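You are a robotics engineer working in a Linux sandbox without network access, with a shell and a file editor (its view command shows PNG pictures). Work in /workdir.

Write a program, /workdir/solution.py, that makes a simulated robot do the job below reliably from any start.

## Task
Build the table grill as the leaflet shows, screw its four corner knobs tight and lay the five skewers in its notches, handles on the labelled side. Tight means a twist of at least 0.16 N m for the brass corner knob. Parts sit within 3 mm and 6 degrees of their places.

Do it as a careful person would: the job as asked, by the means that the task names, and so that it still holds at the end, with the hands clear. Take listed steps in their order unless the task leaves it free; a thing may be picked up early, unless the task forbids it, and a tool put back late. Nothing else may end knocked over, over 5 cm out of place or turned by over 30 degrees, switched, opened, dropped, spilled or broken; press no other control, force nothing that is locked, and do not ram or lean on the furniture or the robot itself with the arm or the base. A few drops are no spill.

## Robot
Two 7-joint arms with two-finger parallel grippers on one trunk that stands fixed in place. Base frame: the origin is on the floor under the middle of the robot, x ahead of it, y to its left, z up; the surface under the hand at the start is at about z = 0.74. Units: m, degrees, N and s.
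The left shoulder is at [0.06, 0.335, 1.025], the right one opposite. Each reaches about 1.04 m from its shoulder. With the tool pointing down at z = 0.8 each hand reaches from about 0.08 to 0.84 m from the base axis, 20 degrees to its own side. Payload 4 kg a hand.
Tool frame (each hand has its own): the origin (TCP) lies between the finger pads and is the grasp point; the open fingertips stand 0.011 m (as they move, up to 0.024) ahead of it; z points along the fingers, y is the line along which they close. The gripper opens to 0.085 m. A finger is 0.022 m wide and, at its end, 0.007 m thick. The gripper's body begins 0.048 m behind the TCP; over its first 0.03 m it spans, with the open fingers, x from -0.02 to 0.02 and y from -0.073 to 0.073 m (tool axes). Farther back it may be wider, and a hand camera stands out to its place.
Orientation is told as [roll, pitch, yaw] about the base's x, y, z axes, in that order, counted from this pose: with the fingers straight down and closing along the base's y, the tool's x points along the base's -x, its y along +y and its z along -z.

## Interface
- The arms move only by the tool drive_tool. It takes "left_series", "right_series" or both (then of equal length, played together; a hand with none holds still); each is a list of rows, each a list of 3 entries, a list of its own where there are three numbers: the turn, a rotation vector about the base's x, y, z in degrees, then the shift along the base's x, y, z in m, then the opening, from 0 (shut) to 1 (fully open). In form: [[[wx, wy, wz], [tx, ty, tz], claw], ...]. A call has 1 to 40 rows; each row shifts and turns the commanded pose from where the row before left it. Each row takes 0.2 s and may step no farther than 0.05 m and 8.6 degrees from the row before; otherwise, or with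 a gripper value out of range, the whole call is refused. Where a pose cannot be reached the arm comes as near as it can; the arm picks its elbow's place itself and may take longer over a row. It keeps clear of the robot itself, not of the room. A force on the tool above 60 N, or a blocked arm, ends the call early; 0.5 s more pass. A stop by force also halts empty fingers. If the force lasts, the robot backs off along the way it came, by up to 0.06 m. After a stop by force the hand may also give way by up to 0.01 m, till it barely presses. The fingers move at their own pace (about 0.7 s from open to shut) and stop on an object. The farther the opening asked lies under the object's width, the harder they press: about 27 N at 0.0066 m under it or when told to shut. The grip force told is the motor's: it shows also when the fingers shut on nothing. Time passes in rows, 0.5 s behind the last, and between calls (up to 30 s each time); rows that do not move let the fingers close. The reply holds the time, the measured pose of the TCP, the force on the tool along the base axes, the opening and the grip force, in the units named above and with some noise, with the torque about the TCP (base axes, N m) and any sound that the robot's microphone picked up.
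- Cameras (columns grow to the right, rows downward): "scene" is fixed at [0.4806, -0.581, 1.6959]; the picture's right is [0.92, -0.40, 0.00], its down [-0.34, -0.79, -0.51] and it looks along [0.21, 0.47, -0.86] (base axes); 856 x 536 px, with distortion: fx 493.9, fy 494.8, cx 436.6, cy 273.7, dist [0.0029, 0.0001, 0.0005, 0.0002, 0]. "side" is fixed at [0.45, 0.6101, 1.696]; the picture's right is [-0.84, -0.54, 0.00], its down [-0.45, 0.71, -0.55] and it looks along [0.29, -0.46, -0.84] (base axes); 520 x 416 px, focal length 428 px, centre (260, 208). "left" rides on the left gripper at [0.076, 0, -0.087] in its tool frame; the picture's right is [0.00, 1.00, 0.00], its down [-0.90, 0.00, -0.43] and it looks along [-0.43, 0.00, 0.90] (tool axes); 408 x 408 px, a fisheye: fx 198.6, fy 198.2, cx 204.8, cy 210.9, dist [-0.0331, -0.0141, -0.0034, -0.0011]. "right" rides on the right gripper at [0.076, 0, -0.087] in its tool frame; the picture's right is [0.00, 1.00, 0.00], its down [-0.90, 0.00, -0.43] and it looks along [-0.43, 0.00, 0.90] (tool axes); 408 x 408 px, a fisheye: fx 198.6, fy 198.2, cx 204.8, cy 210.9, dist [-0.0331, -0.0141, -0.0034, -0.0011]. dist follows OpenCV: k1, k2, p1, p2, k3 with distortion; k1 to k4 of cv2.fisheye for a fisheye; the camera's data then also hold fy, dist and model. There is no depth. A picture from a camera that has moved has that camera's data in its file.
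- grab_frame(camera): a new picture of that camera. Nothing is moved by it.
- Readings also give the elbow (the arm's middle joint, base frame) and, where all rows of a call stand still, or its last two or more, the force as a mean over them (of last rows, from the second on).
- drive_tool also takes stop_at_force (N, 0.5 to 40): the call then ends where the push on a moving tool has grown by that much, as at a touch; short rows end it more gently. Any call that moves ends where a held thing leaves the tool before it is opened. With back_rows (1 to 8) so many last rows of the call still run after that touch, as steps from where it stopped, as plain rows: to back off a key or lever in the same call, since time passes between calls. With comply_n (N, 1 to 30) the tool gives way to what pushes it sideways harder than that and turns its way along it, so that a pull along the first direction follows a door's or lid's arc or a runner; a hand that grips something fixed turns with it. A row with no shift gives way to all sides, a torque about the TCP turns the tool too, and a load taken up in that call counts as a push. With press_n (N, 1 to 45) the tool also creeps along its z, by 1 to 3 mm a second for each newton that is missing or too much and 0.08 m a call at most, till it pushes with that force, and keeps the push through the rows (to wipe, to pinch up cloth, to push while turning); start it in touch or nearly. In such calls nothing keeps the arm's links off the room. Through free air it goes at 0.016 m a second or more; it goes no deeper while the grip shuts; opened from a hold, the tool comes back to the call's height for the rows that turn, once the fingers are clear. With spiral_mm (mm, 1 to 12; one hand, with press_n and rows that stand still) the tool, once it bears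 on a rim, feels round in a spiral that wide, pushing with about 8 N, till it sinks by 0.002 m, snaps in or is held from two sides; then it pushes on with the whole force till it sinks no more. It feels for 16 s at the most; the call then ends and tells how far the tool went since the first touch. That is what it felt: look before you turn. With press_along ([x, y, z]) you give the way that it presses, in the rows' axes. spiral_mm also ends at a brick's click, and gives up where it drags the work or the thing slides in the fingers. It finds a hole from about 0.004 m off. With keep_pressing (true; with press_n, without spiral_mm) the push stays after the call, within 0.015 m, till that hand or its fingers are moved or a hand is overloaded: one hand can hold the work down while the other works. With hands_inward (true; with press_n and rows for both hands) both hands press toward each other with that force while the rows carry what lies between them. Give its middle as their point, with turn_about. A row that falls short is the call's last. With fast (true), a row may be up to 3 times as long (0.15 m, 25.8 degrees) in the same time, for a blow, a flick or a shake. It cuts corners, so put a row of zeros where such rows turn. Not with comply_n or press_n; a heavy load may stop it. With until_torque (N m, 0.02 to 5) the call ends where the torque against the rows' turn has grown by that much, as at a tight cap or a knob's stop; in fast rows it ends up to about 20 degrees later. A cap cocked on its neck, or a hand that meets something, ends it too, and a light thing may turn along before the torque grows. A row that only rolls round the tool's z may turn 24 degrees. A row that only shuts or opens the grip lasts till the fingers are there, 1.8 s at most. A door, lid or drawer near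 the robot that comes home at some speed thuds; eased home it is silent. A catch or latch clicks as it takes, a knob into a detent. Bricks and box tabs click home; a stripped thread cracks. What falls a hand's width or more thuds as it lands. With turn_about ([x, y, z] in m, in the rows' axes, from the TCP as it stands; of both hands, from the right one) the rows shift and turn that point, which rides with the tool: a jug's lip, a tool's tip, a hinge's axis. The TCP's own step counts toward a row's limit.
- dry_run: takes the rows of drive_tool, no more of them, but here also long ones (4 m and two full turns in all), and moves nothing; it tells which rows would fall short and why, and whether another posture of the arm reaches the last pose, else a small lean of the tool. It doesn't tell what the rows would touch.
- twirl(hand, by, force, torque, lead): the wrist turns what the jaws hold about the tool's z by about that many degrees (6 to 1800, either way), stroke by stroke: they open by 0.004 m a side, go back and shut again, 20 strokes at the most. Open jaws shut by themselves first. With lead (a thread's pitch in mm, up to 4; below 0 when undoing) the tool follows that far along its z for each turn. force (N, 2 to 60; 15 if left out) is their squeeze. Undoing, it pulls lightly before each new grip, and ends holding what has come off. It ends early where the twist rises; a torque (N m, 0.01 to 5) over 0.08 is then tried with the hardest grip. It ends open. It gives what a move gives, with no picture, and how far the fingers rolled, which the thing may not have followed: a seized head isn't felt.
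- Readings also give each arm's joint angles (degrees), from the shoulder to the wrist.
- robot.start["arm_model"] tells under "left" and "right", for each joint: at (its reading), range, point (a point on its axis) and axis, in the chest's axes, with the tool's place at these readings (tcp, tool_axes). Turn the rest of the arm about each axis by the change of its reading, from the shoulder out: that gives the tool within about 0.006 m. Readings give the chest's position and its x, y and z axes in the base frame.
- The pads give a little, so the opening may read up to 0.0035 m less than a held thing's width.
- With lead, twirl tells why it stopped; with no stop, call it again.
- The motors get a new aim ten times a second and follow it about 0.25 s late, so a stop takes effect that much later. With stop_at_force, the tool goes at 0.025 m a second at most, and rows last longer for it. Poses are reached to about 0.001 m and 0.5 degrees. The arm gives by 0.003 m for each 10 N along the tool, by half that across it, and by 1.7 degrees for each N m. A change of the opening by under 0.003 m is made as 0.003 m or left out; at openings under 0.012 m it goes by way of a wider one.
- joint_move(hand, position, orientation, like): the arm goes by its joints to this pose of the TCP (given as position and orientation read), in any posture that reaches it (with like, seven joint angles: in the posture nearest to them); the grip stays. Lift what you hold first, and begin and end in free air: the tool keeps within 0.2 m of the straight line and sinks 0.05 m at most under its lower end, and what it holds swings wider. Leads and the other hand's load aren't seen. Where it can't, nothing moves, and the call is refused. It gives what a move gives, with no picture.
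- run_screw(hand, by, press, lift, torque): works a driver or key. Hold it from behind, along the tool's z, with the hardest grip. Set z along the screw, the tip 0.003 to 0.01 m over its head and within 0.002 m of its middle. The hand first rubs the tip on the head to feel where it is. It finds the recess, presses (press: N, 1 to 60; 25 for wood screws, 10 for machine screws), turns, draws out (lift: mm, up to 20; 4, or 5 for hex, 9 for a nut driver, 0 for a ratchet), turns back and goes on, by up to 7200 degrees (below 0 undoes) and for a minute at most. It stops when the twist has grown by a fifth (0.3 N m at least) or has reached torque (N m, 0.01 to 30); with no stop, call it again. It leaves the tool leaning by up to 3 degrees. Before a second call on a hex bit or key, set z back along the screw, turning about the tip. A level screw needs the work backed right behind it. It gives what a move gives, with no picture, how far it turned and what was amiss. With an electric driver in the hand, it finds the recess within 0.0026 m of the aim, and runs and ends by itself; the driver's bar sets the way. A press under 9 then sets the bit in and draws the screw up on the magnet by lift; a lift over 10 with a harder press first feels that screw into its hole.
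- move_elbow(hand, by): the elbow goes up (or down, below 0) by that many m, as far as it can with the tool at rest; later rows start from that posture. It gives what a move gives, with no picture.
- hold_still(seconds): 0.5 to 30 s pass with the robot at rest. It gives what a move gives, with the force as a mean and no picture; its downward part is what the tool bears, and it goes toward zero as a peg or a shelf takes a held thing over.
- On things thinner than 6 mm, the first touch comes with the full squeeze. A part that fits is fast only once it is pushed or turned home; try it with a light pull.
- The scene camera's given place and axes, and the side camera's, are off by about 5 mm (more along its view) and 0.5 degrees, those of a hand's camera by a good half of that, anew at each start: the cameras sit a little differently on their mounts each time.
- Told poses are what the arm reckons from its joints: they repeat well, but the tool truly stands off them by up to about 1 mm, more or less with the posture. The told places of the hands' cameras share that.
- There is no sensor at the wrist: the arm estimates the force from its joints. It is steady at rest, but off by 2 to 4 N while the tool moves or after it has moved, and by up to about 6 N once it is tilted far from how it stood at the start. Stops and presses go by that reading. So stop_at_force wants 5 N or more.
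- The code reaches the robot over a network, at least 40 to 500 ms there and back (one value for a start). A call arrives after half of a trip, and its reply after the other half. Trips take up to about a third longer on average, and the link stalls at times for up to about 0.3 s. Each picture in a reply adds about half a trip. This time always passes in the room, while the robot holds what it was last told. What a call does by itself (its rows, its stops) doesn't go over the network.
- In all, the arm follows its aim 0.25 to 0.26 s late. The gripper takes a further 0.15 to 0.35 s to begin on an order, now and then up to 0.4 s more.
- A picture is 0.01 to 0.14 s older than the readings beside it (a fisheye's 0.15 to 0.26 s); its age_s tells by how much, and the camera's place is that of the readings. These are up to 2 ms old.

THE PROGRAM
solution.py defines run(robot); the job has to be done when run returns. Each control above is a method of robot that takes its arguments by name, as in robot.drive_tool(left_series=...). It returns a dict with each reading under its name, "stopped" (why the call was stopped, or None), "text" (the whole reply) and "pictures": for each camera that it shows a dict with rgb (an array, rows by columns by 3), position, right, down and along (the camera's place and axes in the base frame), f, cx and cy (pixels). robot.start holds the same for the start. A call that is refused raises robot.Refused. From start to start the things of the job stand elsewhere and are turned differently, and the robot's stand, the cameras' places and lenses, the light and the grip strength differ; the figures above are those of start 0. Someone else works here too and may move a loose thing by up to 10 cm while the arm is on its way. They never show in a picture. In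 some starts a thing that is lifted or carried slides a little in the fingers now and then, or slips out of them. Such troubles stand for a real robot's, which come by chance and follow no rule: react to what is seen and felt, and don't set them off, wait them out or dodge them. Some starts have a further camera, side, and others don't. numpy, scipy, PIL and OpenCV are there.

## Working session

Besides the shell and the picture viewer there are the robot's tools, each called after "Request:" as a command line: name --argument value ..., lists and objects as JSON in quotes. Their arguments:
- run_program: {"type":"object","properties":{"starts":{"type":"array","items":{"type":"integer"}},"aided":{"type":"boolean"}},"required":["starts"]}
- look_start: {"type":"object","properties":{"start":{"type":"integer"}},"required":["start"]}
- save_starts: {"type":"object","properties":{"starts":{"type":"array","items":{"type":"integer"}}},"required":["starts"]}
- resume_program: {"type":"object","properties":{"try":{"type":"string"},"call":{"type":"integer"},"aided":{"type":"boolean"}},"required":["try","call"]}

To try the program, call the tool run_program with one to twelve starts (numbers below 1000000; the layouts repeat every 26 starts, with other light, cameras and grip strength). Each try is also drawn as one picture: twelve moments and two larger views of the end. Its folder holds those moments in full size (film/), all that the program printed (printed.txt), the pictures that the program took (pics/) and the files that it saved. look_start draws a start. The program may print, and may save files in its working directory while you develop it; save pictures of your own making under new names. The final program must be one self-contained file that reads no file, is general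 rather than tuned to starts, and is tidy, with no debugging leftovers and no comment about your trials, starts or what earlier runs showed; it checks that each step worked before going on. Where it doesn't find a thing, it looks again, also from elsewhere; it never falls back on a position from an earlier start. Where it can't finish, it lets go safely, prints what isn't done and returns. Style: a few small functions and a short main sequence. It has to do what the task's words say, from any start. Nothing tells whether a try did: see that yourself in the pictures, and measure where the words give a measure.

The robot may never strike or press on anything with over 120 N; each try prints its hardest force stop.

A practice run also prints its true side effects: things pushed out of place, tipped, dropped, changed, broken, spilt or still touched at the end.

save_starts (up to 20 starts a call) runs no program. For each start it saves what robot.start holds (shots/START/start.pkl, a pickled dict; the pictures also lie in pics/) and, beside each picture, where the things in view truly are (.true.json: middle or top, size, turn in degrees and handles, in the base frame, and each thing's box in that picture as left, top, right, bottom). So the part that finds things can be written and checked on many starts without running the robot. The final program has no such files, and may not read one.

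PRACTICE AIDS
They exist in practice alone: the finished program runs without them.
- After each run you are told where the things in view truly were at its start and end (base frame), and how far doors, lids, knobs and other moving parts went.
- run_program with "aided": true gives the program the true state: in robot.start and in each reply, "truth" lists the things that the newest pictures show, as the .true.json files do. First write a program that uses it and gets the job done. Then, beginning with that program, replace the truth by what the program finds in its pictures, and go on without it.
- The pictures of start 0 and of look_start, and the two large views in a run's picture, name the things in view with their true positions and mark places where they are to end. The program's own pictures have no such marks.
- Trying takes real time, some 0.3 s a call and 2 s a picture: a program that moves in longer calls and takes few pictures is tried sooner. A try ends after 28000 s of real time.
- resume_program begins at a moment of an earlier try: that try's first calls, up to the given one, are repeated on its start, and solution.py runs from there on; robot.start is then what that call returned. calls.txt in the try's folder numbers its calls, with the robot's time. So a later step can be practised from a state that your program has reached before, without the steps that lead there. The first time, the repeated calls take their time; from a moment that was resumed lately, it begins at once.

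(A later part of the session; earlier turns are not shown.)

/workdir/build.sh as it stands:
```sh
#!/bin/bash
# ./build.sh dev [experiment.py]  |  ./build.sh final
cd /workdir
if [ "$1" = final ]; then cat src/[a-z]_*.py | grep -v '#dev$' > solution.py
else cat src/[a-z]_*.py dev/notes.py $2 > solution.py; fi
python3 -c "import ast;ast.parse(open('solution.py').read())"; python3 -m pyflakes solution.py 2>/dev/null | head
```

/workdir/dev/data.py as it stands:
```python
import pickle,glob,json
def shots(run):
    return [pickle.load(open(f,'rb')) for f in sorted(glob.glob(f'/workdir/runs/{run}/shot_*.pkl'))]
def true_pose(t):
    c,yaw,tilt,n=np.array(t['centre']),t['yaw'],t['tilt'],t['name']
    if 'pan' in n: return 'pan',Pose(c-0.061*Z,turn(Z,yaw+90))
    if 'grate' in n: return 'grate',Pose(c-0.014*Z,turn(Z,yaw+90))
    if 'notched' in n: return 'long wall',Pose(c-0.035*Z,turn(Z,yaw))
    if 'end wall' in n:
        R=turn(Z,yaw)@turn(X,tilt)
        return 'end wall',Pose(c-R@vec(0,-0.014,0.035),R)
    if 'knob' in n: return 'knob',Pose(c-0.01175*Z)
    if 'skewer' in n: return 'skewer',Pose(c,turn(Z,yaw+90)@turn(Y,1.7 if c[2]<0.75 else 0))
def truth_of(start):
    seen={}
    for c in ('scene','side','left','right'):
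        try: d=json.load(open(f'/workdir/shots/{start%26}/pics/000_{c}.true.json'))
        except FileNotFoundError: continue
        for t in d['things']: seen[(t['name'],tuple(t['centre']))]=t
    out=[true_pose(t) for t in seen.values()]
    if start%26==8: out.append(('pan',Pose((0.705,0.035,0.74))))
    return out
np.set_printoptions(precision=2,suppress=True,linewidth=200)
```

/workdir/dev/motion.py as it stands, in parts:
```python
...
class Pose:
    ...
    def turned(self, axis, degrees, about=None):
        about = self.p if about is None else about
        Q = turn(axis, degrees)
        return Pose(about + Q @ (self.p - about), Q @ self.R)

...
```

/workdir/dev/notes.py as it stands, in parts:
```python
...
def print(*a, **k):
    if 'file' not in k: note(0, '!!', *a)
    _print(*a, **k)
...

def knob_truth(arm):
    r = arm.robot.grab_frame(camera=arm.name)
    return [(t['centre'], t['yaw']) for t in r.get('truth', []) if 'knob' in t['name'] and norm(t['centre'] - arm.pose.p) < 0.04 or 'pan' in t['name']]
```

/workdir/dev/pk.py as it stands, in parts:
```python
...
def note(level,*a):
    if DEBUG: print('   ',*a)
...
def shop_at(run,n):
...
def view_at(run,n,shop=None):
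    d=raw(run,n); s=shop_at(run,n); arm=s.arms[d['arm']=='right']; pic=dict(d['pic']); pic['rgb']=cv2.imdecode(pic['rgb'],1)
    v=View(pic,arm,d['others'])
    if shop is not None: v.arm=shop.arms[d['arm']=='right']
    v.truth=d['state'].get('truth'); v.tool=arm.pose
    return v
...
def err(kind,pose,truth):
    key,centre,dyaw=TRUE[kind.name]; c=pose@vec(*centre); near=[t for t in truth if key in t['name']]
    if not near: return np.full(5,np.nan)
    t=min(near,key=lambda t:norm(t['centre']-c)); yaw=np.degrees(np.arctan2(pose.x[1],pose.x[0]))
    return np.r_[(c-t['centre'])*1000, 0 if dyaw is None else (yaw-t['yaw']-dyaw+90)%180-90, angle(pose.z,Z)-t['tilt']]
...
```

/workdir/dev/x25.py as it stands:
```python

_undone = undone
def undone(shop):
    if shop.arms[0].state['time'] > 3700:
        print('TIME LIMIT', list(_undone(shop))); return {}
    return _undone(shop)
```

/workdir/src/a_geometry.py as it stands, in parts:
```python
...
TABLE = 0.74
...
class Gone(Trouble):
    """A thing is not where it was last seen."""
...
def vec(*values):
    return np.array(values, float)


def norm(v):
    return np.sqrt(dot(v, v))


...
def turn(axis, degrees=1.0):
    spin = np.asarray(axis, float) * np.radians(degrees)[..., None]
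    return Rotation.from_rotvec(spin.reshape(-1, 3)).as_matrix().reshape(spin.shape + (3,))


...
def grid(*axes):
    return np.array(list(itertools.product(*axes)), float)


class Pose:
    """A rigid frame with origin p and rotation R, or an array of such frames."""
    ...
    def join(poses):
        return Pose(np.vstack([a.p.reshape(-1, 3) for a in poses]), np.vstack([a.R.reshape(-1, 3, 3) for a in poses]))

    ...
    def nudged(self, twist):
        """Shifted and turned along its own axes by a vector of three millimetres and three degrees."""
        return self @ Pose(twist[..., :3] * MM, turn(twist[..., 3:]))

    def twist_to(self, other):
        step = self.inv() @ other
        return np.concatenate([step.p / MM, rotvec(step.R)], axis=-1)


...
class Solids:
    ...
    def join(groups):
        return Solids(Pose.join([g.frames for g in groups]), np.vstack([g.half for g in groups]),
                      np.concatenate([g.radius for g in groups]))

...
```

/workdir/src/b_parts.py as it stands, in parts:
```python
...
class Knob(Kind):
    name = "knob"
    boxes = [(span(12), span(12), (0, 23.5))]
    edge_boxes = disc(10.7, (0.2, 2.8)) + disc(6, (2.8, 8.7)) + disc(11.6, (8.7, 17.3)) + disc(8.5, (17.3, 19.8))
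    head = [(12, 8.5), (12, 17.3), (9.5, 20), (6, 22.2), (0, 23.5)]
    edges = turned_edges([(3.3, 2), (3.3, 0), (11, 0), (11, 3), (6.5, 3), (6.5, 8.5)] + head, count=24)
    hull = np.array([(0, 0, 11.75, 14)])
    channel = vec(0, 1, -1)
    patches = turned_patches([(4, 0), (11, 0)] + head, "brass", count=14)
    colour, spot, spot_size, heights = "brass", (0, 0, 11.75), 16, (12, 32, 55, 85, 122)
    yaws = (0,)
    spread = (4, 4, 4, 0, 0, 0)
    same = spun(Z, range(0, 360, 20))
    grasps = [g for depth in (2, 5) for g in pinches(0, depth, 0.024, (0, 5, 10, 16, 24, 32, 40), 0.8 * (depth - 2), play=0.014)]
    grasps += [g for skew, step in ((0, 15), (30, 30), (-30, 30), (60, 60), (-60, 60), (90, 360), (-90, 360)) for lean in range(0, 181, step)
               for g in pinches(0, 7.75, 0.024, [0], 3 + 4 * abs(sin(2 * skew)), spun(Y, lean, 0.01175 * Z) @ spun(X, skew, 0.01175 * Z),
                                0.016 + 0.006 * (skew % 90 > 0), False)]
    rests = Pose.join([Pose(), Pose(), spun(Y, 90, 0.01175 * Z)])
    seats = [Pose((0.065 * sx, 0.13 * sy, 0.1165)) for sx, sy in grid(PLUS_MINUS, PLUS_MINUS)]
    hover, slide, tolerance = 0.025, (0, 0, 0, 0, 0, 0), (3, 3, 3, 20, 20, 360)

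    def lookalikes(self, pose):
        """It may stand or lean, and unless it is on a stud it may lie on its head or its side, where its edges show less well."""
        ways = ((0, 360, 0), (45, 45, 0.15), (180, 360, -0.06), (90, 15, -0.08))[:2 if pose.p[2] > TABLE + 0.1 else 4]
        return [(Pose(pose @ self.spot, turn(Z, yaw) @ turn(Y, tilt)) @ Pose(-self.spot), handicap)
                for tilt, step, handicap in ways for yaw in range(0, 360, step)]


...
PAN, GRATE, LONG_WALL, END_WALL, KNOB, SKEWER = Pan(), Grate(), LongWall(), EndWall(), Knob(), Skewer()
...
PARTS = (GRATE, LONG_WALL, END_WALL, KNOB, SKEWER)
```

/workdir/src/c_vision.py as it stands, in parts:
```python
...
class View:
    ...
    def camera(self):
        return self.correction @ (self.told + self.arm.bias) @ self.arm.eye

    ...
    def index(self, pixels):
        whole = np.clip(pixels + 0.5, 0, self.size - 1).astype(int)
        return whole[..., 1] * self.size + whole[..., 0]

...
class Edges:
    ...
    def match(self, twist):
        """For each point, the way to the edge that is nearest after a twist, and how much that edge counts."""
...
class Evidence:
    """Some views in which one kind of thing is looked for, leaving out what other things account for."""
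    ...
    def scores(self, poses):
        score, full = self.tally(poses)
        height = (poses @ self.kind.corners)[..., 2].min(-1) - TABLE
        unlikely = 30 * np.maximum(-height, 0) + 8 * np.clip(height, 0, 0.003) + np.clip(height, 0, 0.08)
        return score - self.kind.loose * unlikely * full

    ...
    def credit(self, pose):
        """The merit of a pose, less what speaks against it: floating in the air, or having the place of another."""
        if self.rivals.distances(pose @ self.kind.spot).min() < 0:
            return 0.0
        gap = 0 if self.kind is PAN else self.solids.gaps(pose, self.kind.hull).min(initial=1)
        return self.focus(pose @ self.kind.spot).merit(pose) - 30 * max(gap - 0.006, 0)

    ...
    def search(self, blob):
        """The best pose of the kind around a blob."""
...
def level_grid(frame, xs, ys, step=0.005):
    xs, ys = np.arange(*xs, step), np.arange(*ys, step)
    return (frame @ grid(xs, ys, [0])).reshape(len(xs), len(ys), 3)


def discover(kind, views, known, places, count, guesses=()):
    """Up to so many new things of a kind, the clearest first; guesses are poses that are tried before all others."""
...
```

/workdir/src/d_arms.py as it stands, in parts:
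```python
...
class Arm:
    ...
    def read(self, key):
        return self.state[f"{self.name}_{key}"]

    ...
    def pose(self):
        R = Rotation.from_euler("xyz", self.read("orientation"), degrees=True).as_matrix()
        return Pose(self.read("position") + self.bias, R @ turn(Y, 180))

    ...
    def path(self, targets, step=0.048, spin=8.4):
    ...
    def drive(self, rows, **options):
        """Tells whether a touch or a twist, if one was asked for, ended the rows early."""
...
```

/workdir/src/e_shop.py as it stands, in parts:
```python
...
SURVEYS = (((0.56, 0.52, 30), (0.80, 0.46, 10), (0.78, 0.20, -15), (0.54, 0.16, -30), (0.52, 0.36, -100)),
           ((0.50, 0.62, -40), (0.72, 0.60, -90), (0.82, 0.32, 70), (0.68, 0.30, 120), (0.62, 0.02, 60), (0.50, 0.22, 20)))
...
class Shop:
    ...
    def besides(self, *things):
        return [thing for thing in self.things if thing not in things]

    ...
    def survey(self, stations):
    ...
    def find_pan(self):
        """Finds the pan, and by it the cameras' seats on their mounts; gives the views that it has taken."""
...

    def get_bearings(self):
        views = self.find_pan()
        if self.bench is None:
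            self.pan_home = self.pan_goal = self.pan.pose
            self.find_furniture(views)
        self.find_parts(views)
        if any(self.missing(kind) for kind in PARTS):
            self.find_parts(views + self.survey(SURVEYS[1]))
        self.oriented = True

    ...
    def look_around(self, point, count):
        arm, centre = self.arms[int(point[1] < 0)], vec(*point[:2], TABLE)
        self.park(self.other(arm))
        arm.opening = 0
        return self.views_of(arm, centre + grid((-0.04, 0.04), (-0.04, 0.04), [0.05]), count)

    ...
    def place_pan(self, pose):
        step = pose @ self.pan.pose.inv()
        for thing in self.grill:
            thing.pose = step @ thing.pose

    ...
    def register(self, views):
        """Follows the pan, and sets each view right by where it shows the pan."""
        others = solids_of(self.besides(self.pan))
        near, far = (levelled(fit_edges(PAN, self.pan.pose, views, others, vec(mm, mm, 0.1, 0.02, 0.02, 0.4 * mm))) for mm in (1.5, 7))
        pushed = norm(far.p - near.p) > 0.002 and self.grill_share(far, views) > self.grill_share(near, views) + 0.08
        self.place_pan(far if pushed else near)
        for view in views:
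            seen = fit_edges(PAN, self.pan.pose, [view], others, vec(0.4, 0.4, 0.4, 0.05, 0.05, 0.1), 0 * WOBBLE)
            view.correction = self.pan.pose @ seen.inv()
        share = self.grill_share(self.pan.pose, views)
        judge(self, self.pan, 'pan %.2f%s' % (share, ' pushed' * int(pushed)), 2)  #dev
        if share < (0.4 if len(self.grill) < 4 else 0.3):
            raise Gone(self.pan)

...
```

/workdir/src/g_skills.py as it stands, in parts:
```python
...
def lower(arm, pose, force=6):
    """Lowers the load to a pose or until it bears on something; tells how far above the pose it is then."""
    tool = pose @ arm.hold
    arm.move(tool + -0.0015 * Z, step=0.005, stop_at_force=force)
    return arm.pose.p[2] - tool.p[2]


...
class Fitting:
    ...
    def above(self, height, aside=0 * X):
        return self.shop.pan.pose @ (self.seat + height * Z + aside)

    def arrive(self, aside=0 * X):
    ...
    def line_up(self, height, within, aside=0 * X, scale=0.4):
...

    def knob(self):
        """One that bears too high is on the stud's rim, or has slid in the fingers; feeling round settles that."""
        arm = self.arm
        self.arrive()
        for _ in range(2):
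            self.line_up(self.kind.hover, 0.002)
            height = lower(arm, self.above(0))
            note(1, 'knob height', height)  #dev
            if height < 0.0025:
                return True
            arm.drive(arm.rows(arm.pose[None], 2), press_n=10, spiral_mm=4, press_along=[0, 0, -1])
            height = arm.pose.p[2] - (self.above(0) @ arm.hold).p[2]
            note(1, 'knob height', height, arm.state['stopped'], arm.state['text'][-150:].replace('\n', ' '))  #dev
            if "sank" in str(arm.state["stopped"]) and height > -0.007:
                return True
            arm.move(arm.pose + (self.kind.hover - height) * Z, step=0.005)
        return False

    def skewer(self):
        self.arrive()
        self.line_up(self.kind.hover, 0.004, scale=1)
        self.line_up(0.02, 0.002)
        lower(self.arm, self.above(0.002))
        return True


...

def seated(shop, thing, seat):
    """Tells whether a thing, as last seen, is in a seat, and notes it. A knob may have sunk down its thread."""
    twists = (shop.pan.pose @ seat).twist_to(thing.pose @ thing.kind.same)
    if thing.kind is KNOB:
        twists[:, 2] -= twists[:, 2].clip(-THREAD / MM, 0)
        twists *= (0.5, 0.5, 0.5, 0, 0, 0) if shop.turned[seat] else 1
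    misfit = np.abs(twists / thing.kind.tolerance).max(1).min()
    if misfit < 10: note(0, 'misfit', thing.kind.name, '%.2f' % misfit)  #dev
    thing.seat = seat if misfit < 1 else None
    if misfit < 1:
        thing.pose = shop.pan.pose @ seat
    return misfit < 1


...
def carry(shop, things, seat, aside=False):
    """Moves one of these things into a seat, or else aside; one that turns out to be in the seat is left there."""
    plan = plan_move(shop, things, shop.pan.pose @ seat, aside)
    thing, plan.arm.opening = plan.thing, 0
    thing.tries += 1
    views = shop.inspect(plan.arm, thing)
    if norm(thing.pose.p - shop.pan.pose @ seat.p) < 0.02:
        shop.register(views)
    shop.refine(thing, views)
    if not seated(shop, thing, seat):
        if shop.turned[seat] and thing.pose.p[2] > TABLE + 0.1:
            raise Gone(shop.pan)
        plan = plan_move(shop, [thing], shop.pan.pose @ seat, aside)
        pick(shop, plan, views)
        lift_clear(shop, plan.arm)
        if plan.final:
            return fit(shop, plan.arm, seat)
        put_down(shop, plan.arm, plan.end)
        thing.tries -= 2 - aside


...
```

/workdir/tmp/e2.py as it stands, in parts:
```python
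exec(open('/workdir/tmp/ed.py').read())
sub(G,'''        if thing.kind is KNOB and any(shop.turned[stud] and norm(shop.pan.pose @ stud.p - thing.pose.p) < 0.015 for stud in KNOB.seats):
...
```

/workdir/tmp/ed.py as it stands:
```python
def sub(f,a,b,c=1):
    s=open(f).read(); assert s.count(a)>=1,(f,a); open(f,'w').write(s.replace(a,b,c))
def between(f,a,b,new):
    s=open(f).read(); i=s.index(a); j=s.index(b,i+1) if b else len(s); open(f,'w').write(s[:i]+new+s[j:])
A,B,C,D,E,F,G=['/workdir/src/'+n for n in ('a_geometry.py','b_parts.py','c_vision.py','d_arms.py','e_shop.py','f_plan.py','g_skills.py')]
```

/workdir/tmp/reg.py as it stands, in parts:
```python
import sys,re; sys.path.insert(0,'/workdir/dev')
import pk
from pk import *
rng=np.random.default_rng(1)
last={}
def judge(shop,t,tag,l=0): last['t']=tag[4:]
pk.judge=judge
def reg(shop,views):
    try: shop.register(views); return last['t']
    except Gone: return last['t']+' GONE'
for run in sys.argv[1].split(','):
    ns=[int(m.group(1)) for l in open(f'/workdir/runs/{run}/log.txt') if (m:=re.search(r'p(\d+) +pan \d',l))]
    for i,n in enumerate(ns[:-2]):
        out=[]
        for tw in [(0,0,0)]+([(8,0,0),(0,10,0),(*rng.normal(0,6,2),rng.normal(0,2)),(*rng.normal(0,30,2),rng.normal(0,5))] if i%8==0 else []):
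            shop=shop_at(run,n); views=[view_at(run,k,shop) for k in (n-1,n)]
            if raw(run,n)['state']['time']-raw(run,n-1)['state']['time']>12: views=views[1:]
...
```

```bash
cd /workdir && sed -i "s/+pan \\\\d',l)/+pan \\\\d.* pan ',l)/" tmp/reg.py && grep -n "re.search" tmp/reg.py && (timeout 560 python3 tmp/reg.py 025_start32,025_start36,025_start33,025_start28,025_start40 > tmp/r1.txt &  timeout 560 python3 tmp/reg.py 025_start48,025_start51,025_start29,025_start41,025_start49 > tmp/r2.txt; wait); cat tmp/r1.txt tmp/r2.txt | grep "|"; echo; cat tmp/r1.txt tmp/r2.txt | cut -d'|' -f1 | sort -k6 -n | head -20; cat tmp/r1.txt tmp/r2.txt | cut -d'|' -f1 | grep pushed; wc -l tmp/r1.txt tmp/r2.txt
```

```text
12:    ns=[int(m.group(1)) for l in open(f'/workdir/runs/{run}/log.txt') if (m:=re.search(r'p(\d+) +pan \d.* pan ',l))]
start32 27 1 1 0.7s 0.66 (1) | 0.66 pushed (1) | 0.66 pushed (1) | 0.66 (0) | 0.11 GONE (48)
start32 52 4 2 1.3s 0.70 (1) | 0.69 pushed (1) | 0.70 pushed (1) | 0.68 (2) | 0.69 pushed (1)
start32 76 6 2 1.4s 0.53 (1) | 0.53 pushed (1) | 0.53 pushed (1) | 0.53 (1) | 0.22 GONE (13)
start32 99 9 1 0.5s 0.61 (0) | 0.61 pushed (1) | 0.61 pushed (0) | 0.62 (1) | 0.17 GONE (47)
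start32 124 12 2 1.7s 0.44 (0) | 0.43 (0) | 0.44 pushed (0) | 0.09 GONE (20) | 0.10 GONE (16)
start32 152 15 2 1.0s 0.43 (0) | 0.43 (1) | 0.26 GONE (14) | 0.45 pushed (0) | 0.08 GONE (63)
start36 29 1 1 0.8s 0.67 (0) | 0.67 pushed (0) | 0.66 (1) | 0.67 pushed (0) | 0.21 GONE (37)
start36 55 3 2 1.3s 0.69 (0) | 0.69 pushed (0) | 0.69 pushed (0) | 0.69 (1) | 0.69 (1)
start36 76 5 2 1.8s 0.64 (0) | 0.64 pushed (0) | 0.64 pushed (0) | 0.53 (4) | 0.08 GONE (28)
start36 99 6 2 1.2s 0.54 (0) | 0.54 (1) | 0.53 pushed (0) | 0.54 pushed (0) | 0.35 (37)
start36 121 9 2 2.4s 0.56 (0) | 0.41 (4) | 0.60 pushed (1) | 0.58 (1) | 0.18 GONE (27)
start36 153 12 2 1.0s 0.44 (0) | 0.44 (1) | 0.44 pushed (0) | 0.44 pushed (0) | 0.12 GONE (39)
start36 184 15 2 1.4s 0.39 (0) | 0.24 GONE (4) | 0.40 pushed (0) | 0.35 (2) | 0.08 GONE (49)
start33 24 1 1 0.8s 0.74 (1) | 0.74 pushed (1) | 0.74 pushed (1) | 0.74 (1) | 0.17 GONE (56)
start33 48 3 2 1.4s 0.74 (0) | 0.74 pushed (0) | 0.74 pushed (0) | 0.61 (2) | 0.74 pushed (0)
start33 69 4 2 1.4s 0.65 (1) | 0.70 (2) | 0.64 pushed (1) | 0.69 (1) | 0.15 GONE (22)
start33 95 6 2 1.4s 0.56 (0) | 0.57 (1) | 0.55 (1) | 0.55 (0) | 0.20 GONE (13)
start33 115 8 1 0.6s 0.49 (2) | 0.32 (5) | 0.48 pushed (2) | 0.49 pushed (1) | 0.11 GONE (46)
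start33 137 11 2 1.0s 0.44 (0) | 0.44 pushed (0) | 0.44 pushed (0) | 0.43 pushed (0) | 0.45 pushed (0)
start33 162 13 2 2.1s 0.28 GONE (2) | 0.29 GONE (4) | 0.23 GONE (12) | 0.47 (3) | 0.10 GONE (30)
start28 27 1 1 0.4s 0.75 (1) | 0.75 pushed (1) | 0.74 pushed (1) | 0.43 pushed (10) | 0.23 pushed GONE (86)
start28 49 3 2 2.1s 0.75 (1) | 0.66 (4) | 0.75 pushed (1) | 0.75 pushed (1) | 0.45 pushed (16)
start28 72 5 2 1.2s 0.51 (0) | 0.49 pushed (0) | 0.51 pushed (0) | 0.51 (0) | 0.11 GONE (21)
start28 94 7 1 1.1s 0.47 (4) | 0.24 GONE (5) | 0.29 GONE (12) | 0.35 (3) | 0.15 GONE (44)
start28 114 10 1 0.8s 0.44 (0) | 0.47 pushed (1) | 0.47 pushed (0) | 0.43 (0) | 0.12 GONE (23)
start28 141 13 2 1.7s 0.41 (0) | 0.41 (1) | 0.41 pushed (0) | 0.41 (1) | 0.11 GONE (49)
start28 169 15 2 0.9s 0.46 (0) | 0.44 (2) | 0.49 pushed (0) | 0.47 pushed (2) | 0.21 GONE (26)
start40 24 1 1 0.7s 0.73 (1) | 0.73 pushed (1) | 0.73 pushed (1) | 0.74 (1) | 0.11 GONE (62)
start40 45 3 2 1.5s 0.71 (0) | 0.71 pushed (0) | 0.70 pushed (0) | 0.73 (0) | 0.69 (0)
start40 68 5 2 1.3s 0.62 (0) | 0.47 (3) | 0.62 pushed (0) | 0.62 pushed (0) | 0.10 GONE (55)
start40 93 8 1 1.1s 0.44 (1) | 0.21 GONE (7) | 0.43 pushed (1) | 0.39 (2) | 0.06 GONE (103)
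start40 115 11 2 1.5s 0.51 (0) | 0.51 pushed (0) | 0.51 pushed (0) | 0.27 GONE (5) | 0.12 GONE (10)
start40 140 13 2 0.9s 0.52 (1) | 0.26 GONE (11) | 0.53 pushed (1) | 0.12 GONE (14) | 0.12 GONE (63)
start48 30 1 1 1.1s 0.74 (0) | 0.73 pushed (0) | 0.74 pushed (0) | 0.72 (0) | 0.16 GONE (50)
start48 51 3 2 1.3s 0.75 (0) | 0.75 (1) | 0.76 pushed (0) | 0.75 (0) | 0.75 pushed (1)
start48 74 5 2 1.5s 0.69 (0) | 0.69 pushed (0) | 0.69 (2) | 0.68 (1) | 0.15 GONE (17)
start48 97 7 1 0.5s 0.44 (1) | 0.44 pushed (1) | 0.25 GONE (15) | 0.42 (2) | 0.24 GONE (49)
start48 120 9 1 1.2s 0.59 (0) | 0.34 (3) | 0.45 (9) | 0.09 GONE (17) | 0.61 pushed (1)
start48 148 12 2 1.2s 0.51 (0) | 0.51 pushed (0) | 0.51 pushed (0) | 0.23 GONE (15) | 0.04 GONE (57)
start48 173 14 2 1.6s 0.53 (1) | 0.53 pushed (1) | 0.53 pushed (1) | 0.32 (9) | 0.18 GONE (38)
start51 30 1 1 0.6s 0.66 (1) | 0.66 pushed (1) | 0.66 pushed (1) | 0.68 (1) | 0.66 pushed (1)
start51 51 3 2 1.7s 0.75 (1) | 0.75 pushed (1) | 0.75 pushed (1) | 0.76 (0) | 0.14 GONE (27)
start51 74 5 2 1.3s 0.56 (0) | 0.57 pushed (0) | 0.56 pushed (0) | 0.58 (1) | 0.23 GONE (40)
start51 97 7 1 0.9s 0.43 (2) | 0.47 pushed (1) | 0.43 pushed (2) | 0.43 (1) | 0.17 GONE (27)
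start51 120 10 2 1.1s 0.58 (0) | 0.58 pushed (0) | 0.57 pushed (1) | 0.60 pushed (1) | 0.23 pushed GONE (43)
start51 144 12 2 1.7s 0.43 (1) | 0.44 pushed (0) | 0.42 pushed (1) | 0.31 pushed (2) | 0.08 GONE (49)
start51 171 15 2 1.0s 0.49 (0) | 0.49 (1) | 0.48 pushed (0) | 0.48 (1) | 0.12 GONE (60)
start29 24 1 1 0.6s 0.69 (1) | 0.69 pushed (1) | 0.69 pushed (1) | 0.69 pushed (1) | 0.69 pushed (1)
start29 45 3 2 1.6s 0.71 (1) | 0.71 pushed (1) | 0.71 pushed (1) | 0.72 (1) | 0.16 GONE (22)
start29 68 5 2 1.4s 0.58 (0) | 0.58 (1) | 0.58 pushed (0) | 0.58 (0) | 0.22 GONE (14)
start29 88 6 2 1.2s 0.63 (0) | 0.61 (1) | 0.63 pushed (1) | 0.62 (1) | 0.11 GONE (45)
start29 110 9 1 0.6s 0.68 (1) | 0.47 (4) | 0.41 (10) | 0.46 pushed (2) | 0.48 pushed (3)
start29 130 11 2 1.8s 0.41 (0) | 0.23 GONE (4) | 0.42 pushed (0) | 0.41 (0) | 0.08 GONE (28)
start29 154 13 2 1.2s 0.47 (0) | 0.46 pushed (0) | 0.14 GONE (14) | 0.12 GONE (21) | 0.07 GONE (75)
start41 30 1 1 0.8s 0.62 (1) | 0.62 pushed (1) | 0.62 pushed (1) | 0.62 pushed (1) | 0.30 pushed GONE (16)
start41 49 3 2 1.1s 0.65 (0) | 0.65 pushed (0) | 0.65 pushed (0) | 0.65 (0) | 0.30 pushed GONE (11)
start41 73 5 2 1.8s 0.58 (0) | 0.59 (1) | 0.58 pushed (0) | 0.58 (1) | 0.07 GONE (42)
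start41 123 7 1 0.6s 0.45 (3) | 0.40 pushed (1) | 0.44 pushed (3) | 0.42 (1) | 0.13 GONE (27)
start41 140 9 2 1.9s 0.52 (4) | 0.54 (4) | 0.51 pushed (4) | 0.50 (5) | 0.11 GONE (47)
start41 171 12 2 0.9s 0.39 (0) | 0.43 (1) | 0.40 pushed (0) | 0.33 pushed (5) | 0.20 GONE (26)
start41 199 15 2 1.3s 0.39 (0) | 0.39 pushed (0) | 0.33 pushed (3) | 0.39 (0) | 0.10 GONE (61)
start49 24 1 1 0.8s 0.64 (1) | 0.63 pushed (1) | 0.64 pushed (1) | 0.64 (1) | 0.63 (1)
start49 45 3 2 1.4s 0.79 (0) | 0.79 pushed (0) | 0.79 (1) | 0.79 pushed (1) | 0.17 GONE (61)
start49 69 5 2 0.9s 0.73 (0) | 0.66 pushed (1) | 0.50 (5) | 0.64 (1) | 0.10 GONE (99)
start49 98 8 1 1.2s 0.52 (0) | 0.32 (4) | 0.52 pushed (1) | 0.52 pushed (1) | 0.17 GONE (9)
start49 122 11 2 1.8s 0.60 (0) | 0.39 (3) | 0.60 pushed (1) | 0.17 GONE (16) | 0.07 GONE (61)
start49 149 14 2 1.0s 0.49 (0) | 0.30 GONE (4) | 0.48 pushed (0) | 0.49 pushed (0) | 0.05 GONE (70)

start29 104 8 2 1.4s 0.25 GONE (0)
start29 103 8 1 0.8s 0.26 GONE (1)
start33 162 13 2 2.1s 0.28 GONE (2) 
start36 107 7 2 0.8s 0.33 (0)
start33 140 11 2 0.9s 0.34 (3)
start36 106 7 1 0.4s 0.35 (4)
start28 133 12 2 1.1s 0.36 (0)
start28 153 14 2 1.8s 0.37 (0)
start28 166 15 2 1.5s 0.37 (0)
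start29 106 8 2 1.2s 0.37 (1)
start32 87 7 1 0.4s 0.37 (1)
start36 146 11 2 1.4s 0.37 (3)
start28 164 15 2 1.7s 0.38 (0)
start29 167 14 2 1.0s 0.38 (0)
start36 186 15 2 1.5s 0.38 (0)
start41 138 9 2 1.6s 0.38 (1)
start41 204 15 2 1.3s 0.38 (1)
start49 162 15 2 0.9s 0.38 (0)
start29 175 15 2 1.1s 0.39 (0)
start33 117 8 2 1.1s 0.39 (3)
start36 166 13 2 2.2s 0.48 pushed (1)
  247 tmp/r1.txt
  254 tmp/r2.txt
  501 total
```

```bash
cd /workdir && python3 - <<'EOF'
import re,glob,numpy as np
for f in sorted(glob.glob('runs/025_*/log.txt')):
    rows=[]
    for l in open(f):
        m=re.search(r'^ *(\d+) .* p(\d+) +pan (\d\.\d+) pan .* err \[(.*)\] yaw (\S+)',l)
        if m: rows.append([float(m[1]),float(m[2]),float(m[3]),*map(float,m[4].split()),float(m[5])])
    r=np.array(rows); e=np.hypot(r[:,3],r[:,4])+np.abs(r[:,6])*2.5
    i=np.argsort(-e)[:4]
    print(f[9:16],'med %.1f'%np.median(e),' ; '.join('p%d sh%.2f (%.1f %.1f) %.1f°'%(r[k,1],r[k,2],r[k,3],r[k,4],r[k,6]) for k in i))
EOF
S=1.5 C=2 python3 dev/pk.py 025_start29 103 104
```

```text
start28 med 1.3 p96 sh0.52 (-1.2 -0.4) 0.3° ; p169 sh0.51 (-0.3 -1.0) -0.3° ; p136 sh0.52 (-0.5 -0.9) -0.3° ; p146 sh0.50 (-0.5 -0.9) -0.3°
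start29 med 0.8 p104 sh0.41 (1.2 0.8) 0.5° ; p103 sh0.38 (1.1 0.4) 0.5° ; p183 sh0.41 (0.7 0.2) 0.3° ; p42 sh0.58 (0.9 0.8) -0.1°
start32 med 0.8 p99 sh0.59 (-0.9 -0.5) -0.2° ; p27 sh0.66 (-0.7 -1.0) -0.1° ; p56 sh0.64 (-0.9 -0.0) 0.2° ; p83 sh0.48 (-0.5 -0.9) 0.1°
start33 med 1.4 p128 sh0.37 (-1.5 -1.1) 0.9° ; p130 sh0.53 (1.2 -1.8) 0.5° ; p108 sh0.57 (-0.7 0.7) 0.9° ; p117 sh0.40 (-0.3 1.7) 0.6°
start36 med 1.3 p134 sh0.62 (2.1 1.5) -1.0° ; p133 sh0.62 (1.4 1.3) -0.7° ; p106 sh0.48 (-1.7 0.6) 0.6° ; p107 sh0.48 (-1.8 0.0) 0.4°
start40 med 0.6 p99 sh0.73 (2.3 0.4) -0.4° ; p100 sh0.71 (2.2 0.4) -0.2° ; p95 sh0.58 (0.2 1.2) -0.0° ; p166 sh0.49 (0.1 0.7) -0.2°
start41 med 0.7 p138 sh0.36 (-2.3 1.0) 0.4° ; p137 sh0.29 (-0.7 0.5) 0.7° ; p123 sh0.35 (-0.2 0.5) 0.6° ; p124 sh0.35 (-0.5 -0.1) 0.6°
start42 med 1.9 p203 sh0.06 (92.8 2.6) 16.9° ; p121 sh0.17 (3.1 48.0) -8.7° ; p72 sh0.72 (-2.1 -0.4) 0.2° ; p49 sh0.70 (-2.3 -0.5) -0.0°
start47 med 0.9 p147 sh0.37 (-1.3 -0.7) -0.6° ; p37 sh0.60 (-0.8 -1.1) -0.2° ; p39 sh0.64 (-0.9 -0.9) -0.2° ; p45 sh0.65 (-0.5 -1.1) -0.2°
start48 med 1.1 p113 sh0.43 (-0.6 -1.0) -0.7° ; p114 sh0.47 (-0.8 -1.0) -0.6° ; p122 sh0.47 (-1.0 -0.7) -0.5° ; p100 sh0.53 (-0.5 -1.6) 0.0°
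start49 med 1.0 p33 sh0.70 (-0.7 -1.4) -0.1° ; p149 sh0.42 (-1.1 -0.3) -0.1° ; p162 sh0.36 (-0.8 -0.8) -0.1° ; p106 sh0.46 (-0.8 -0.7) -0.1°
start51 med 1.1 p97 sh0.50 (-1.0 -0.6) 0.4° ; p139 sh0.46 (-0.8 -0.4) 0.3° ; p141 sh0.49 (-0.8 -0.4) 0.3° ; p120 sh0.51 (-0.5 0.3) 0.4°
```

View /workdir/tmp/o.png

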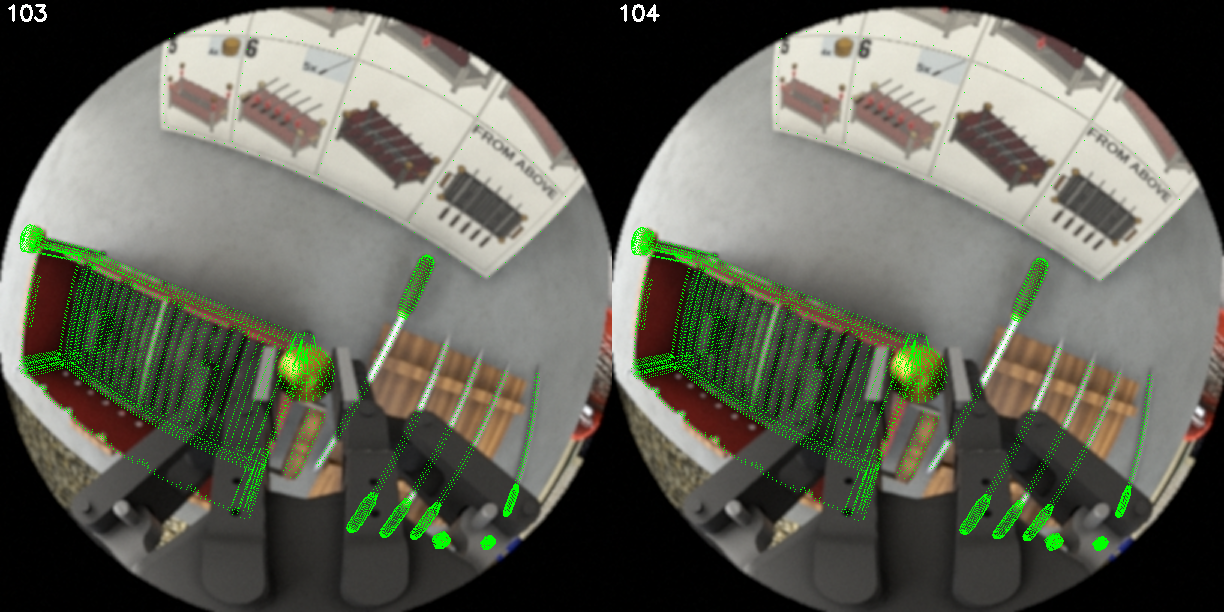

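```bash
cd /workdir && cat > tmp/e.py <<'EOF'
exec(open('/workdir/tmp/ed.py').read())
sub(E,'else 0.3):\n            raise Gone(self.pan)','else 0.2):\n            raise Gone(self.pan)')
between(G,'    def knob(self):','    def skewer(self):','''    def knob(self):
        """One that bears too high is on the stud's rim, or has slid in the fingers; feeling round settles that."""
        arm = self.arm
        self.arrive()
        self.line_up(self.kind.hover, 0.002)
        if lower(arm, self.above(0)) > 0.0025:
            note(1, 'knob high', (arm.pose.p - (self.above(0) @ arm.hold).p) * 1000)  #dev
            arm.drive(arm.rows(arm.pose[None], 2), press_n=10, spiral_mm=3, press_along=[0, 0, -1])
        *aside, height = arm.pose.p - (self.above(0) @ arm.hold).p
        note(1, 'knob off', vec(*aside, height) * 1000, str(arm.state['stopped'])[30:60])  #dev
        return height > -0.004 and ("sank" in str(arm.state["stopped"]) or (np.hypot(*aside) < 0.0025 and height < 0.004))

''')
between(G,'def seated(shop, thing, seat):','    misfit =','''def seated(shop, thing, seat):
    """Tells whether a thing, as last seen, is in a seat, and notes it."""
    twists = (shop.pan.pose @ seat).twist_to(thing.pose @ thing.kind.same)
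''')
sub(B,'(3, 3, 3, 20, 20, 360)','(8, 8, 10, 360, 360, 360)')
sub(G,'''        if shop.turned[seat] and thing.pose.p[2] > TABLE + 0.1:
            raise Gone(shop.pan)''','''        if thing.kind is KNOB and thing.pose.p[2] > TABLE + 0.1:    # on a stud, so the pan must have moved
            raise Gone(shop.pan)''')
EOF
python3 tmp/e.py; cat > tmp/fp.py <<'EOF'
import sys; sys.path.insert(0,'/workdir/dev')
import pk
from pk import *
pk.DEBUG=1
run='025_start42'; shop=shop_at(run,134); views=[view_at(run,k,shop) for k in range(125,135)]
t0=time.time()
found=discover(PAN, views, [], level_grid(Pose(TABLE * Z), (0.45, 1), (-0.4, 0.4)), 1)
print(time.time()-t0,[err(PAN,f.pose,sum((v.truth for v in views),[])) for f in found])
ev=Evidence(PAN,views,[]); T=Pose((0.698,0.085,TABLE),turn(Z,9)); print(ev.credit(T))
EOF
python3 tmp/fp.py; grep -n "^ *[0-9]* c *[0-9]* p10 .*pan" runs/025_start4*/log.txt | head -5
```

```text
    pan 0.19 0.19 0.18
4.280920028686523 []
-0.40564293267286883
runs/025_start40/log.txt:13:  39 c  4 p10     pan 1.00 1.00 0.98
runs/025_start41/log.txt:13:  36 c  5 p10     pan 0.93 0.93 0.93
runs/025_start42/log.txt:13:  36 c  4 p10     pan 0.88 0.87 0.80
runs/025_start47/log.txt:13:  39 c  4 p10     pan 0.82 0.82 0.77
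runs/025_start48/log.txt:13:  38 c  4 p10     pan 0.97 0.97 0.97
```

```bash
cd /workdir && cat > tmp/e.py <<'EOF'
exec(open('/workdir/tmp/ed.py').read())
sub(E,'''    def get_bearings(self):
        views = self.find_pan()
''','''    def find_grill(self):
        """Finds the pan again after it has been moved, by the colours of the parts that are in it."""
        views, others, pose = self.survey(SURVEYS[0]), self.besides(*self.grill), self.pan.pose
        parts = [(Evidence(thing.kind, views, others), thing.seat) for thing in self.grill if thing.kind in (GRATE, LONG_WALL, END_WALL)]
        for step, count in ((16, 8), (6, 3), (2, 3)):
            shifts = step * np.arange(-count, count + 1)
            poses = pose.nudged(grid(shifts, shifts, [0], [0], [0], step * np.linspace(-2, 2, 7)))
            pose = poses[sum(evidence.scores(poses @ seat) for evidence, seat in parts).argmax()]
        self.place_pan(pose)
        self.register(self.look_around(pose.p, 3))
        return views

    def get_bearings(self):
        views = self.find_grill() if len(self.grill) > 1 else self.find_pan()
''')
EOF
python3 tmp/e.py; cat > tmp/fp.py <<'EOF'
import sys,re; sys.path.insert(0,'/workdir/dev')
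import pk
from pk import *
def judge(shop,t,tag,l=0): print('    ',tag)
pk.judge=judge
for run,ns,tw in [('025_start42',range(125,135),(0,0,0)),('025_start42',range(125,135),(60,-40,-20))]+eval(sys.argv[1]):
  for keep in (20,1,2,3):
    shop=shop_at(run,ns[-1]); views=[view_at(run,k,shop) for k in ns]
    for t in shop.things:
        if t.seat: t.seat=min(t.kind.seats,key=lambda s:norm((shop.pan.pose@s).p-t.pose.p))
    seated=[t for t in shop.things if t.seat is not None]; seated.sort(key=lambda t:PARTS.index(t.kind))
    if keep<20: continue
    shop.place_pan(shop.pan.pose.nudged(vec(tw[0],tw[1],0,0,0,tw[2])))
    truth=sum((v.truth for v in views),[])
    shop.survey=lambda s:views
    def la(p,n):
        print('    coarse',err(PAN,shop.pan.pose,truth)); return sorted(views,key=lambda v:norm(v.camera.p-p))[:3]
    shop.look_around=la
    t0=time.time()
    try: shop.find_grill()
    except Gone: print('GONE')
    print(run,len(seated),'%.0fs'%(time.time()-t0),err(PAN,shop.pan.pose,truth))
EOF
python3 tmp/fp.py "[]"; grep -c "" /dev/null; for d in runs/02[345]_*; do python3 - $d <<'EOF'
import sys,re
d=sys.argv[1]
try: L=open(d+'/log.txt').read().split('\n')
except: sys.exit()
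last=0
for l in L:
    m=re.match(r' *(\d+) c *\d+ p(\d+) +(knob|grate|end wall|long wall|skewer) [-\d]',l)
    if m and int(m[1])>150: print(d[5:],m[1],m[2],m[3],end=' | ')
EOF
done
```

```text
    coarse [ 0.6 -6.8 -0.  -0.7  0. ]
     pan 0.61
025_start42 9 11s [-1.7 -1.3 -0.  -0.2  0. ]
    coarse [-0.3 -6.8 -0.  -0.7  0. ]
     pan 0.58 pushed
025_start42 9 11s [-1.6 -0.8 -0.  -0.2  0. ]
0
023_start0 190 32 knob | 023_start0 220 42 knob | 023_start0 275 48 knob | 023_start0 325 54 knob | 023_start0 367 60 knob | 023_start0 462 73 knob | 023_start0 490 83 knob | 023_start15 509 83 skewer | 023_start4 157 26 knob | 023_start4 212 32 knob | 023_start4 311 44 knob | 023_start4 386 53 knob | 023_start4 422 63 knob | 023_start4 464 71 knob | 023_start4 514 83 knob | 023_start4 612 92 knob | 023_start4 612 92 knob | 023_start4 660 102 knob | 023_start4 701 110 knob | 023_start4 749 122 knob | 023_start4 801 128 knob | 023_start4 801 128 knob | 023_start4 846 138 knob | 023_start4 890 146 knob | 023_start4 939 158 knob | 023_start5 154 26 grate | 023_start5 199 32 grate | 023_start5 362 50 skewer | 023_start5 405 56 skewer | 023_start5 448 62 skewer | 023_start5 529 75 skewer | 023_start5 564 85 skewer | 023_start5 616 93 skewer | 023_start5 672 105 skewer | 023_start5 760 118 skewer | 023_start5 760 118 skewer | 023_start5 796 128 skewer | 023_start8 162 26 long wall | 023_start8 207 32 long wall | 023_start8 350 44 long wall | 023_start8 380 54 long wall | 023_start8 420 62 long wall | 023_start8 472 74 long wall | 023_start8 534 80 long wall | 023_start8 534 80 long wall | 023_start8 571 90 long wall | 023_start8 617 98 long wall | 023_start8 665 110 long wall | 023_start8 684 113 long wall | 023_start8 695 116 long wall | 023_start8 729 126 long wall | 023_start8 767 134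 long wall | 023_start8 813 146 long wall | 023_start8 830 149 long wall | 023_start8 830 149 long wall | 023_start8 864 159 long wall | 023_start8 904 167 long wall | 023_start8 950 179 long wall | 023_start9 167 32 skewer | 023_start9 217 38 end wall | 023_start9 258 48 end wall | 023_start9 323 54 end wall | 023_start9 398 62 end wall | 023_start9 434 72 end wall | 023_start9 482 80 end wall | 023_start9 538 92 end wall | 023_start9 590 98 end wall | 023_start9 590 98 end wall | 023_start9 661 104 end wall | 023_start9 693 110 end wall | 023_start9 704 113 end wall | 023_start9 798 124 end wall | 025_start33 174 32 grate | 025_start33 1721 178 skewer | 025_start36 242 37 grate | 025_start36 1486 129 knob | 025_start41 1769 146 knob | 025_start42 1230 112 knob | 025_start42 1306 119 knob | 025_start42 1321 124 knob | 025_start42 1351 134 knob | 025_start42 1400 140 knob | 025_start42 1444 146 knob | 025_start42 1482 156 knob | 025_start42 1514 164 knob | 025_start42 1555 170 knob | 025_start42 1580 175 knob | 025_start42 1615 185 knob | 025_start42 1649 193 knob | 025_start42 1706 199 knob | 025_start48 761 103 knob | 025_start49 525 74 end wall | 
```

```bash
cd /workdir && sed -i 's/^def knob_truth(arm):/def knob_truth(arm):\n    if not arm.state.get("truth"): return None/' dev/notes.py && cat dev/fake.py | head -70; (timeout 570 python3 dev/fake.py 21,22,7,24 > tmp/f1.txt 2>&1 & timeout 570 python3 dev/fake.py 23,10,0,14 > tmp/f2.txt 2>&1; wait); tail -n 12 tmp/f1.txt tmp/f2.txt | cut -c1-250
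```

```text
"""Kinematic stand-in for the robot: tests planning and flow on the true layouts."""
import sys; sys.path.insert(0,'/workdir/dev')
from pk import *
import pk
exec(open('/workdir/dev/data.py').read())
import json,traceback
class Fake:
    class Refused(Exception): pass
    def __init__(s,start,truth):
        s.start={k:v for k,v in pickle.load(open(f'/workdir/shots/{start%26}/start.pkl','rb')).items() if k not in('pictures','arm_model','truth')}
        s.state=dict(s.start); s.start['chest position']=s.state['chest position']=np.array(s.start['chest position'])
        s.arms={n:Arm(s,s.state,n) for n in('left','right')}; s.true=truth; s.held={}; s.hits={}; s.turn=collections.Counter(); s.hook=None
        for a in s.arms.values(): s.put(a,a.pose)
    def put(s,a,pose):
        n=a.name; s.state[n+'_position']=np.array(pose.p); s.state[n+'_orientation']=Rotation.from_matrix(pose.R@turn(Y,180)).as_euler('xyz',degrees=True)
        reach,bend,roll,twist,_=a.posture(pose); s.state[n+'_joint angles']=[0,0,0,0,0,0,a.side*float(twist)]
        way=unit(pose.back(WRIST).p-a.shoulder); hinge=unit(np.cross(Z+0.2*a.side*Y,way)); L=min(reach,0.734); ah=(UPPER_ARM**2-FOREARM**2+L*L)/(2*L)
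        s.state[n+'_elbow']=a.shoulder+ah*way+np.sqrt(max(UPPER_ARM**2-ah*ah,0))*np.cross(way,hinge)
        if n in s.held:
            t,h=s.held[n]; new=pose@h.inv()
            if t.kind is PAN:
                if n=='left':
                    step=levelled(new)@t.pose.inv()
                    for o in s.true:
                        if o is t or o.seat: o.pose=step@o.pose
            elif not t.seat: t.pose=new
        return reach,bend
    def check(s,a):
        mine=s.held.get(a.name,(None,))[0]; pose=a.pose; balls=hand_balls(round(a.gap,3))
        for t in s.true:
            if t is mine or (mine is not None and mine.kind is PAN and t.seat): continue
            g=t.solids.gaps(pose,balls).min(initial=1)
            if g<-0.0025 and not(t.kind is KNOB and norm(t.middle-pose.p)<0.02): s.hit('hand',a,t,g)
            if mine is not None and not mine.seat and t.kind is not BENCH and not(mine.kind is KNOB and t.kind is PAN):
                g=t.solids.gaps(mine.pose,mine.kind.hull).min(initial=1)
                if g<-0.0046: s.hit(mine.kind.name,a,t,g)
        o=s.arms['right' if a.name=='left' else 'left']; g=Solids.of_balls(o.body).gaps(Pose(),a.body).min(initial=1)
        if g<0.0: s.hit('arm',a,Thing(PAN,Pose()),g)
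    def hit(s,what,a,t,g):
        k=(what,a.name,t.kind.name,int(s.state['time']//30)*30); s.hits[k]=min(s.hits.get(k,0),round(float(g)*1000,1)); note(1,'HIT',k,'%.1f'%(g*1000),(a.pose.p*1000).round(),(t.middle*1000).round(),[f.name for f in traceback.extract_stack() if f.filename[-11:-9] in('g_',) or 'g_skills' in f.filename][-3:])
    def grip(s,a,opening):
        n=a.name
        if opening>0:
            if n in s.held: s.release(s.held.pop(n)[0])
            s.state[n+'_finger_gap']=opening; return
        if n in s.held or a.gap==0: return
        s.state[n+'_finger_gap']=0.0
        for t in s.true:
            if t.kind is PAN:
                if min(norm(t.pose.inv()@a.pose.p-(-0.0618,y,0.108)) for y in(-.127,.127))<0.004: s.held[n]=(t,t.pose.inv()@a.pose); s.state[n+'_finger_gap']=0.0156
            elif t.kind in PARTS and norm(t.middle-a.pose.p)<0.2:
                tw=((t.pose@t.kind.same)[:,None]@t.kind.picks); tw=Pose.join([tw]).twist_to(a.pose)
                d=norm(tw*((1,1,1,.3,.3,.3) if not(t.kind is KNOB and t.seat) else (1,1,.3,0,0,0))); i,g=divmod(d.argmin(),len(t.kind.grasps))
                if d.min()<6:
                    gr=t.kind.grasps[g]; s.state[n+'_finger_gap']=gr.width
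                    if not(t.kind is KNOB and t.seat): t.seat=None; s.held[n]=(t,t.kind.same[i]@gr.hold)
                    else: s.held[n]=(t,Pose())
                    return
    def release(s,t):
        pan=[o for o in s.true if o.kind is PAN][0]
        for seat in t.kind.seats:
            if not t.seat and norm((pan.pose@seat).p-t.pose.p)<0.005: t.pose=t.kind.like(pan.pose@seat,t.pose); t.seat=True
        if not t.seat and t.kind is not PAN: t.pose=t.pose+Z*(TABLE-(t.pose@t.kind.corners)[:,2].min()) if t.kind is not SKEWER else t.pose+0.0015*Z
    def reply(s,stopped=None,text=''):
        return dict(s.state,stopped=stopped,text=text)
    def drive_tool(s,left_series=None,right_series=None,fast=False,until_torque=None,**o):
        S={n:r for n,r in(('left',left_series),('right',right_series)) if r}; text=''
        for i in range(len(next(iter(S.values())))):
            s.state['time']+=0.2
            for n,rows in S.items():
==> tmp/f1.txt <==
21 ok t1326 c68 relays 0 slides 0 maxcost 7.6
22 ok t1456 c91 relays 3 slides 0 maxcost 7.6
7 ok t1458 c49 relays 1 slides 1 maxcost 6.1
24 ok t1612 c89 relays 5 slides 1 maxcost 6.1
       1516 c 79 drawn out [ -7.5  -12.99   0.  ]

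==> tmp/f2.txt <==
23 ok t1382 c62 relays 1 slides 0 maxcost 7.5
       1284 c 52 drawn out [ -7.5  -12.99   0.  ]
10 ok t1513 c72 relays 3 slides 1 maxcost 5.1
        707 c 40 drawn out [  0. -15.   0.]
0 ok t1329 c48 relays 0 slides 0 maxcost 7.5
14 ok t1349 c62 relays 0 slides 0 maxcost 7.6
```

```bash
cd /workdir && ./build.sh dev dev/x25.py && rm -rf bak_src27 && cp -r src bak_src27
```

```text
(no output)
```

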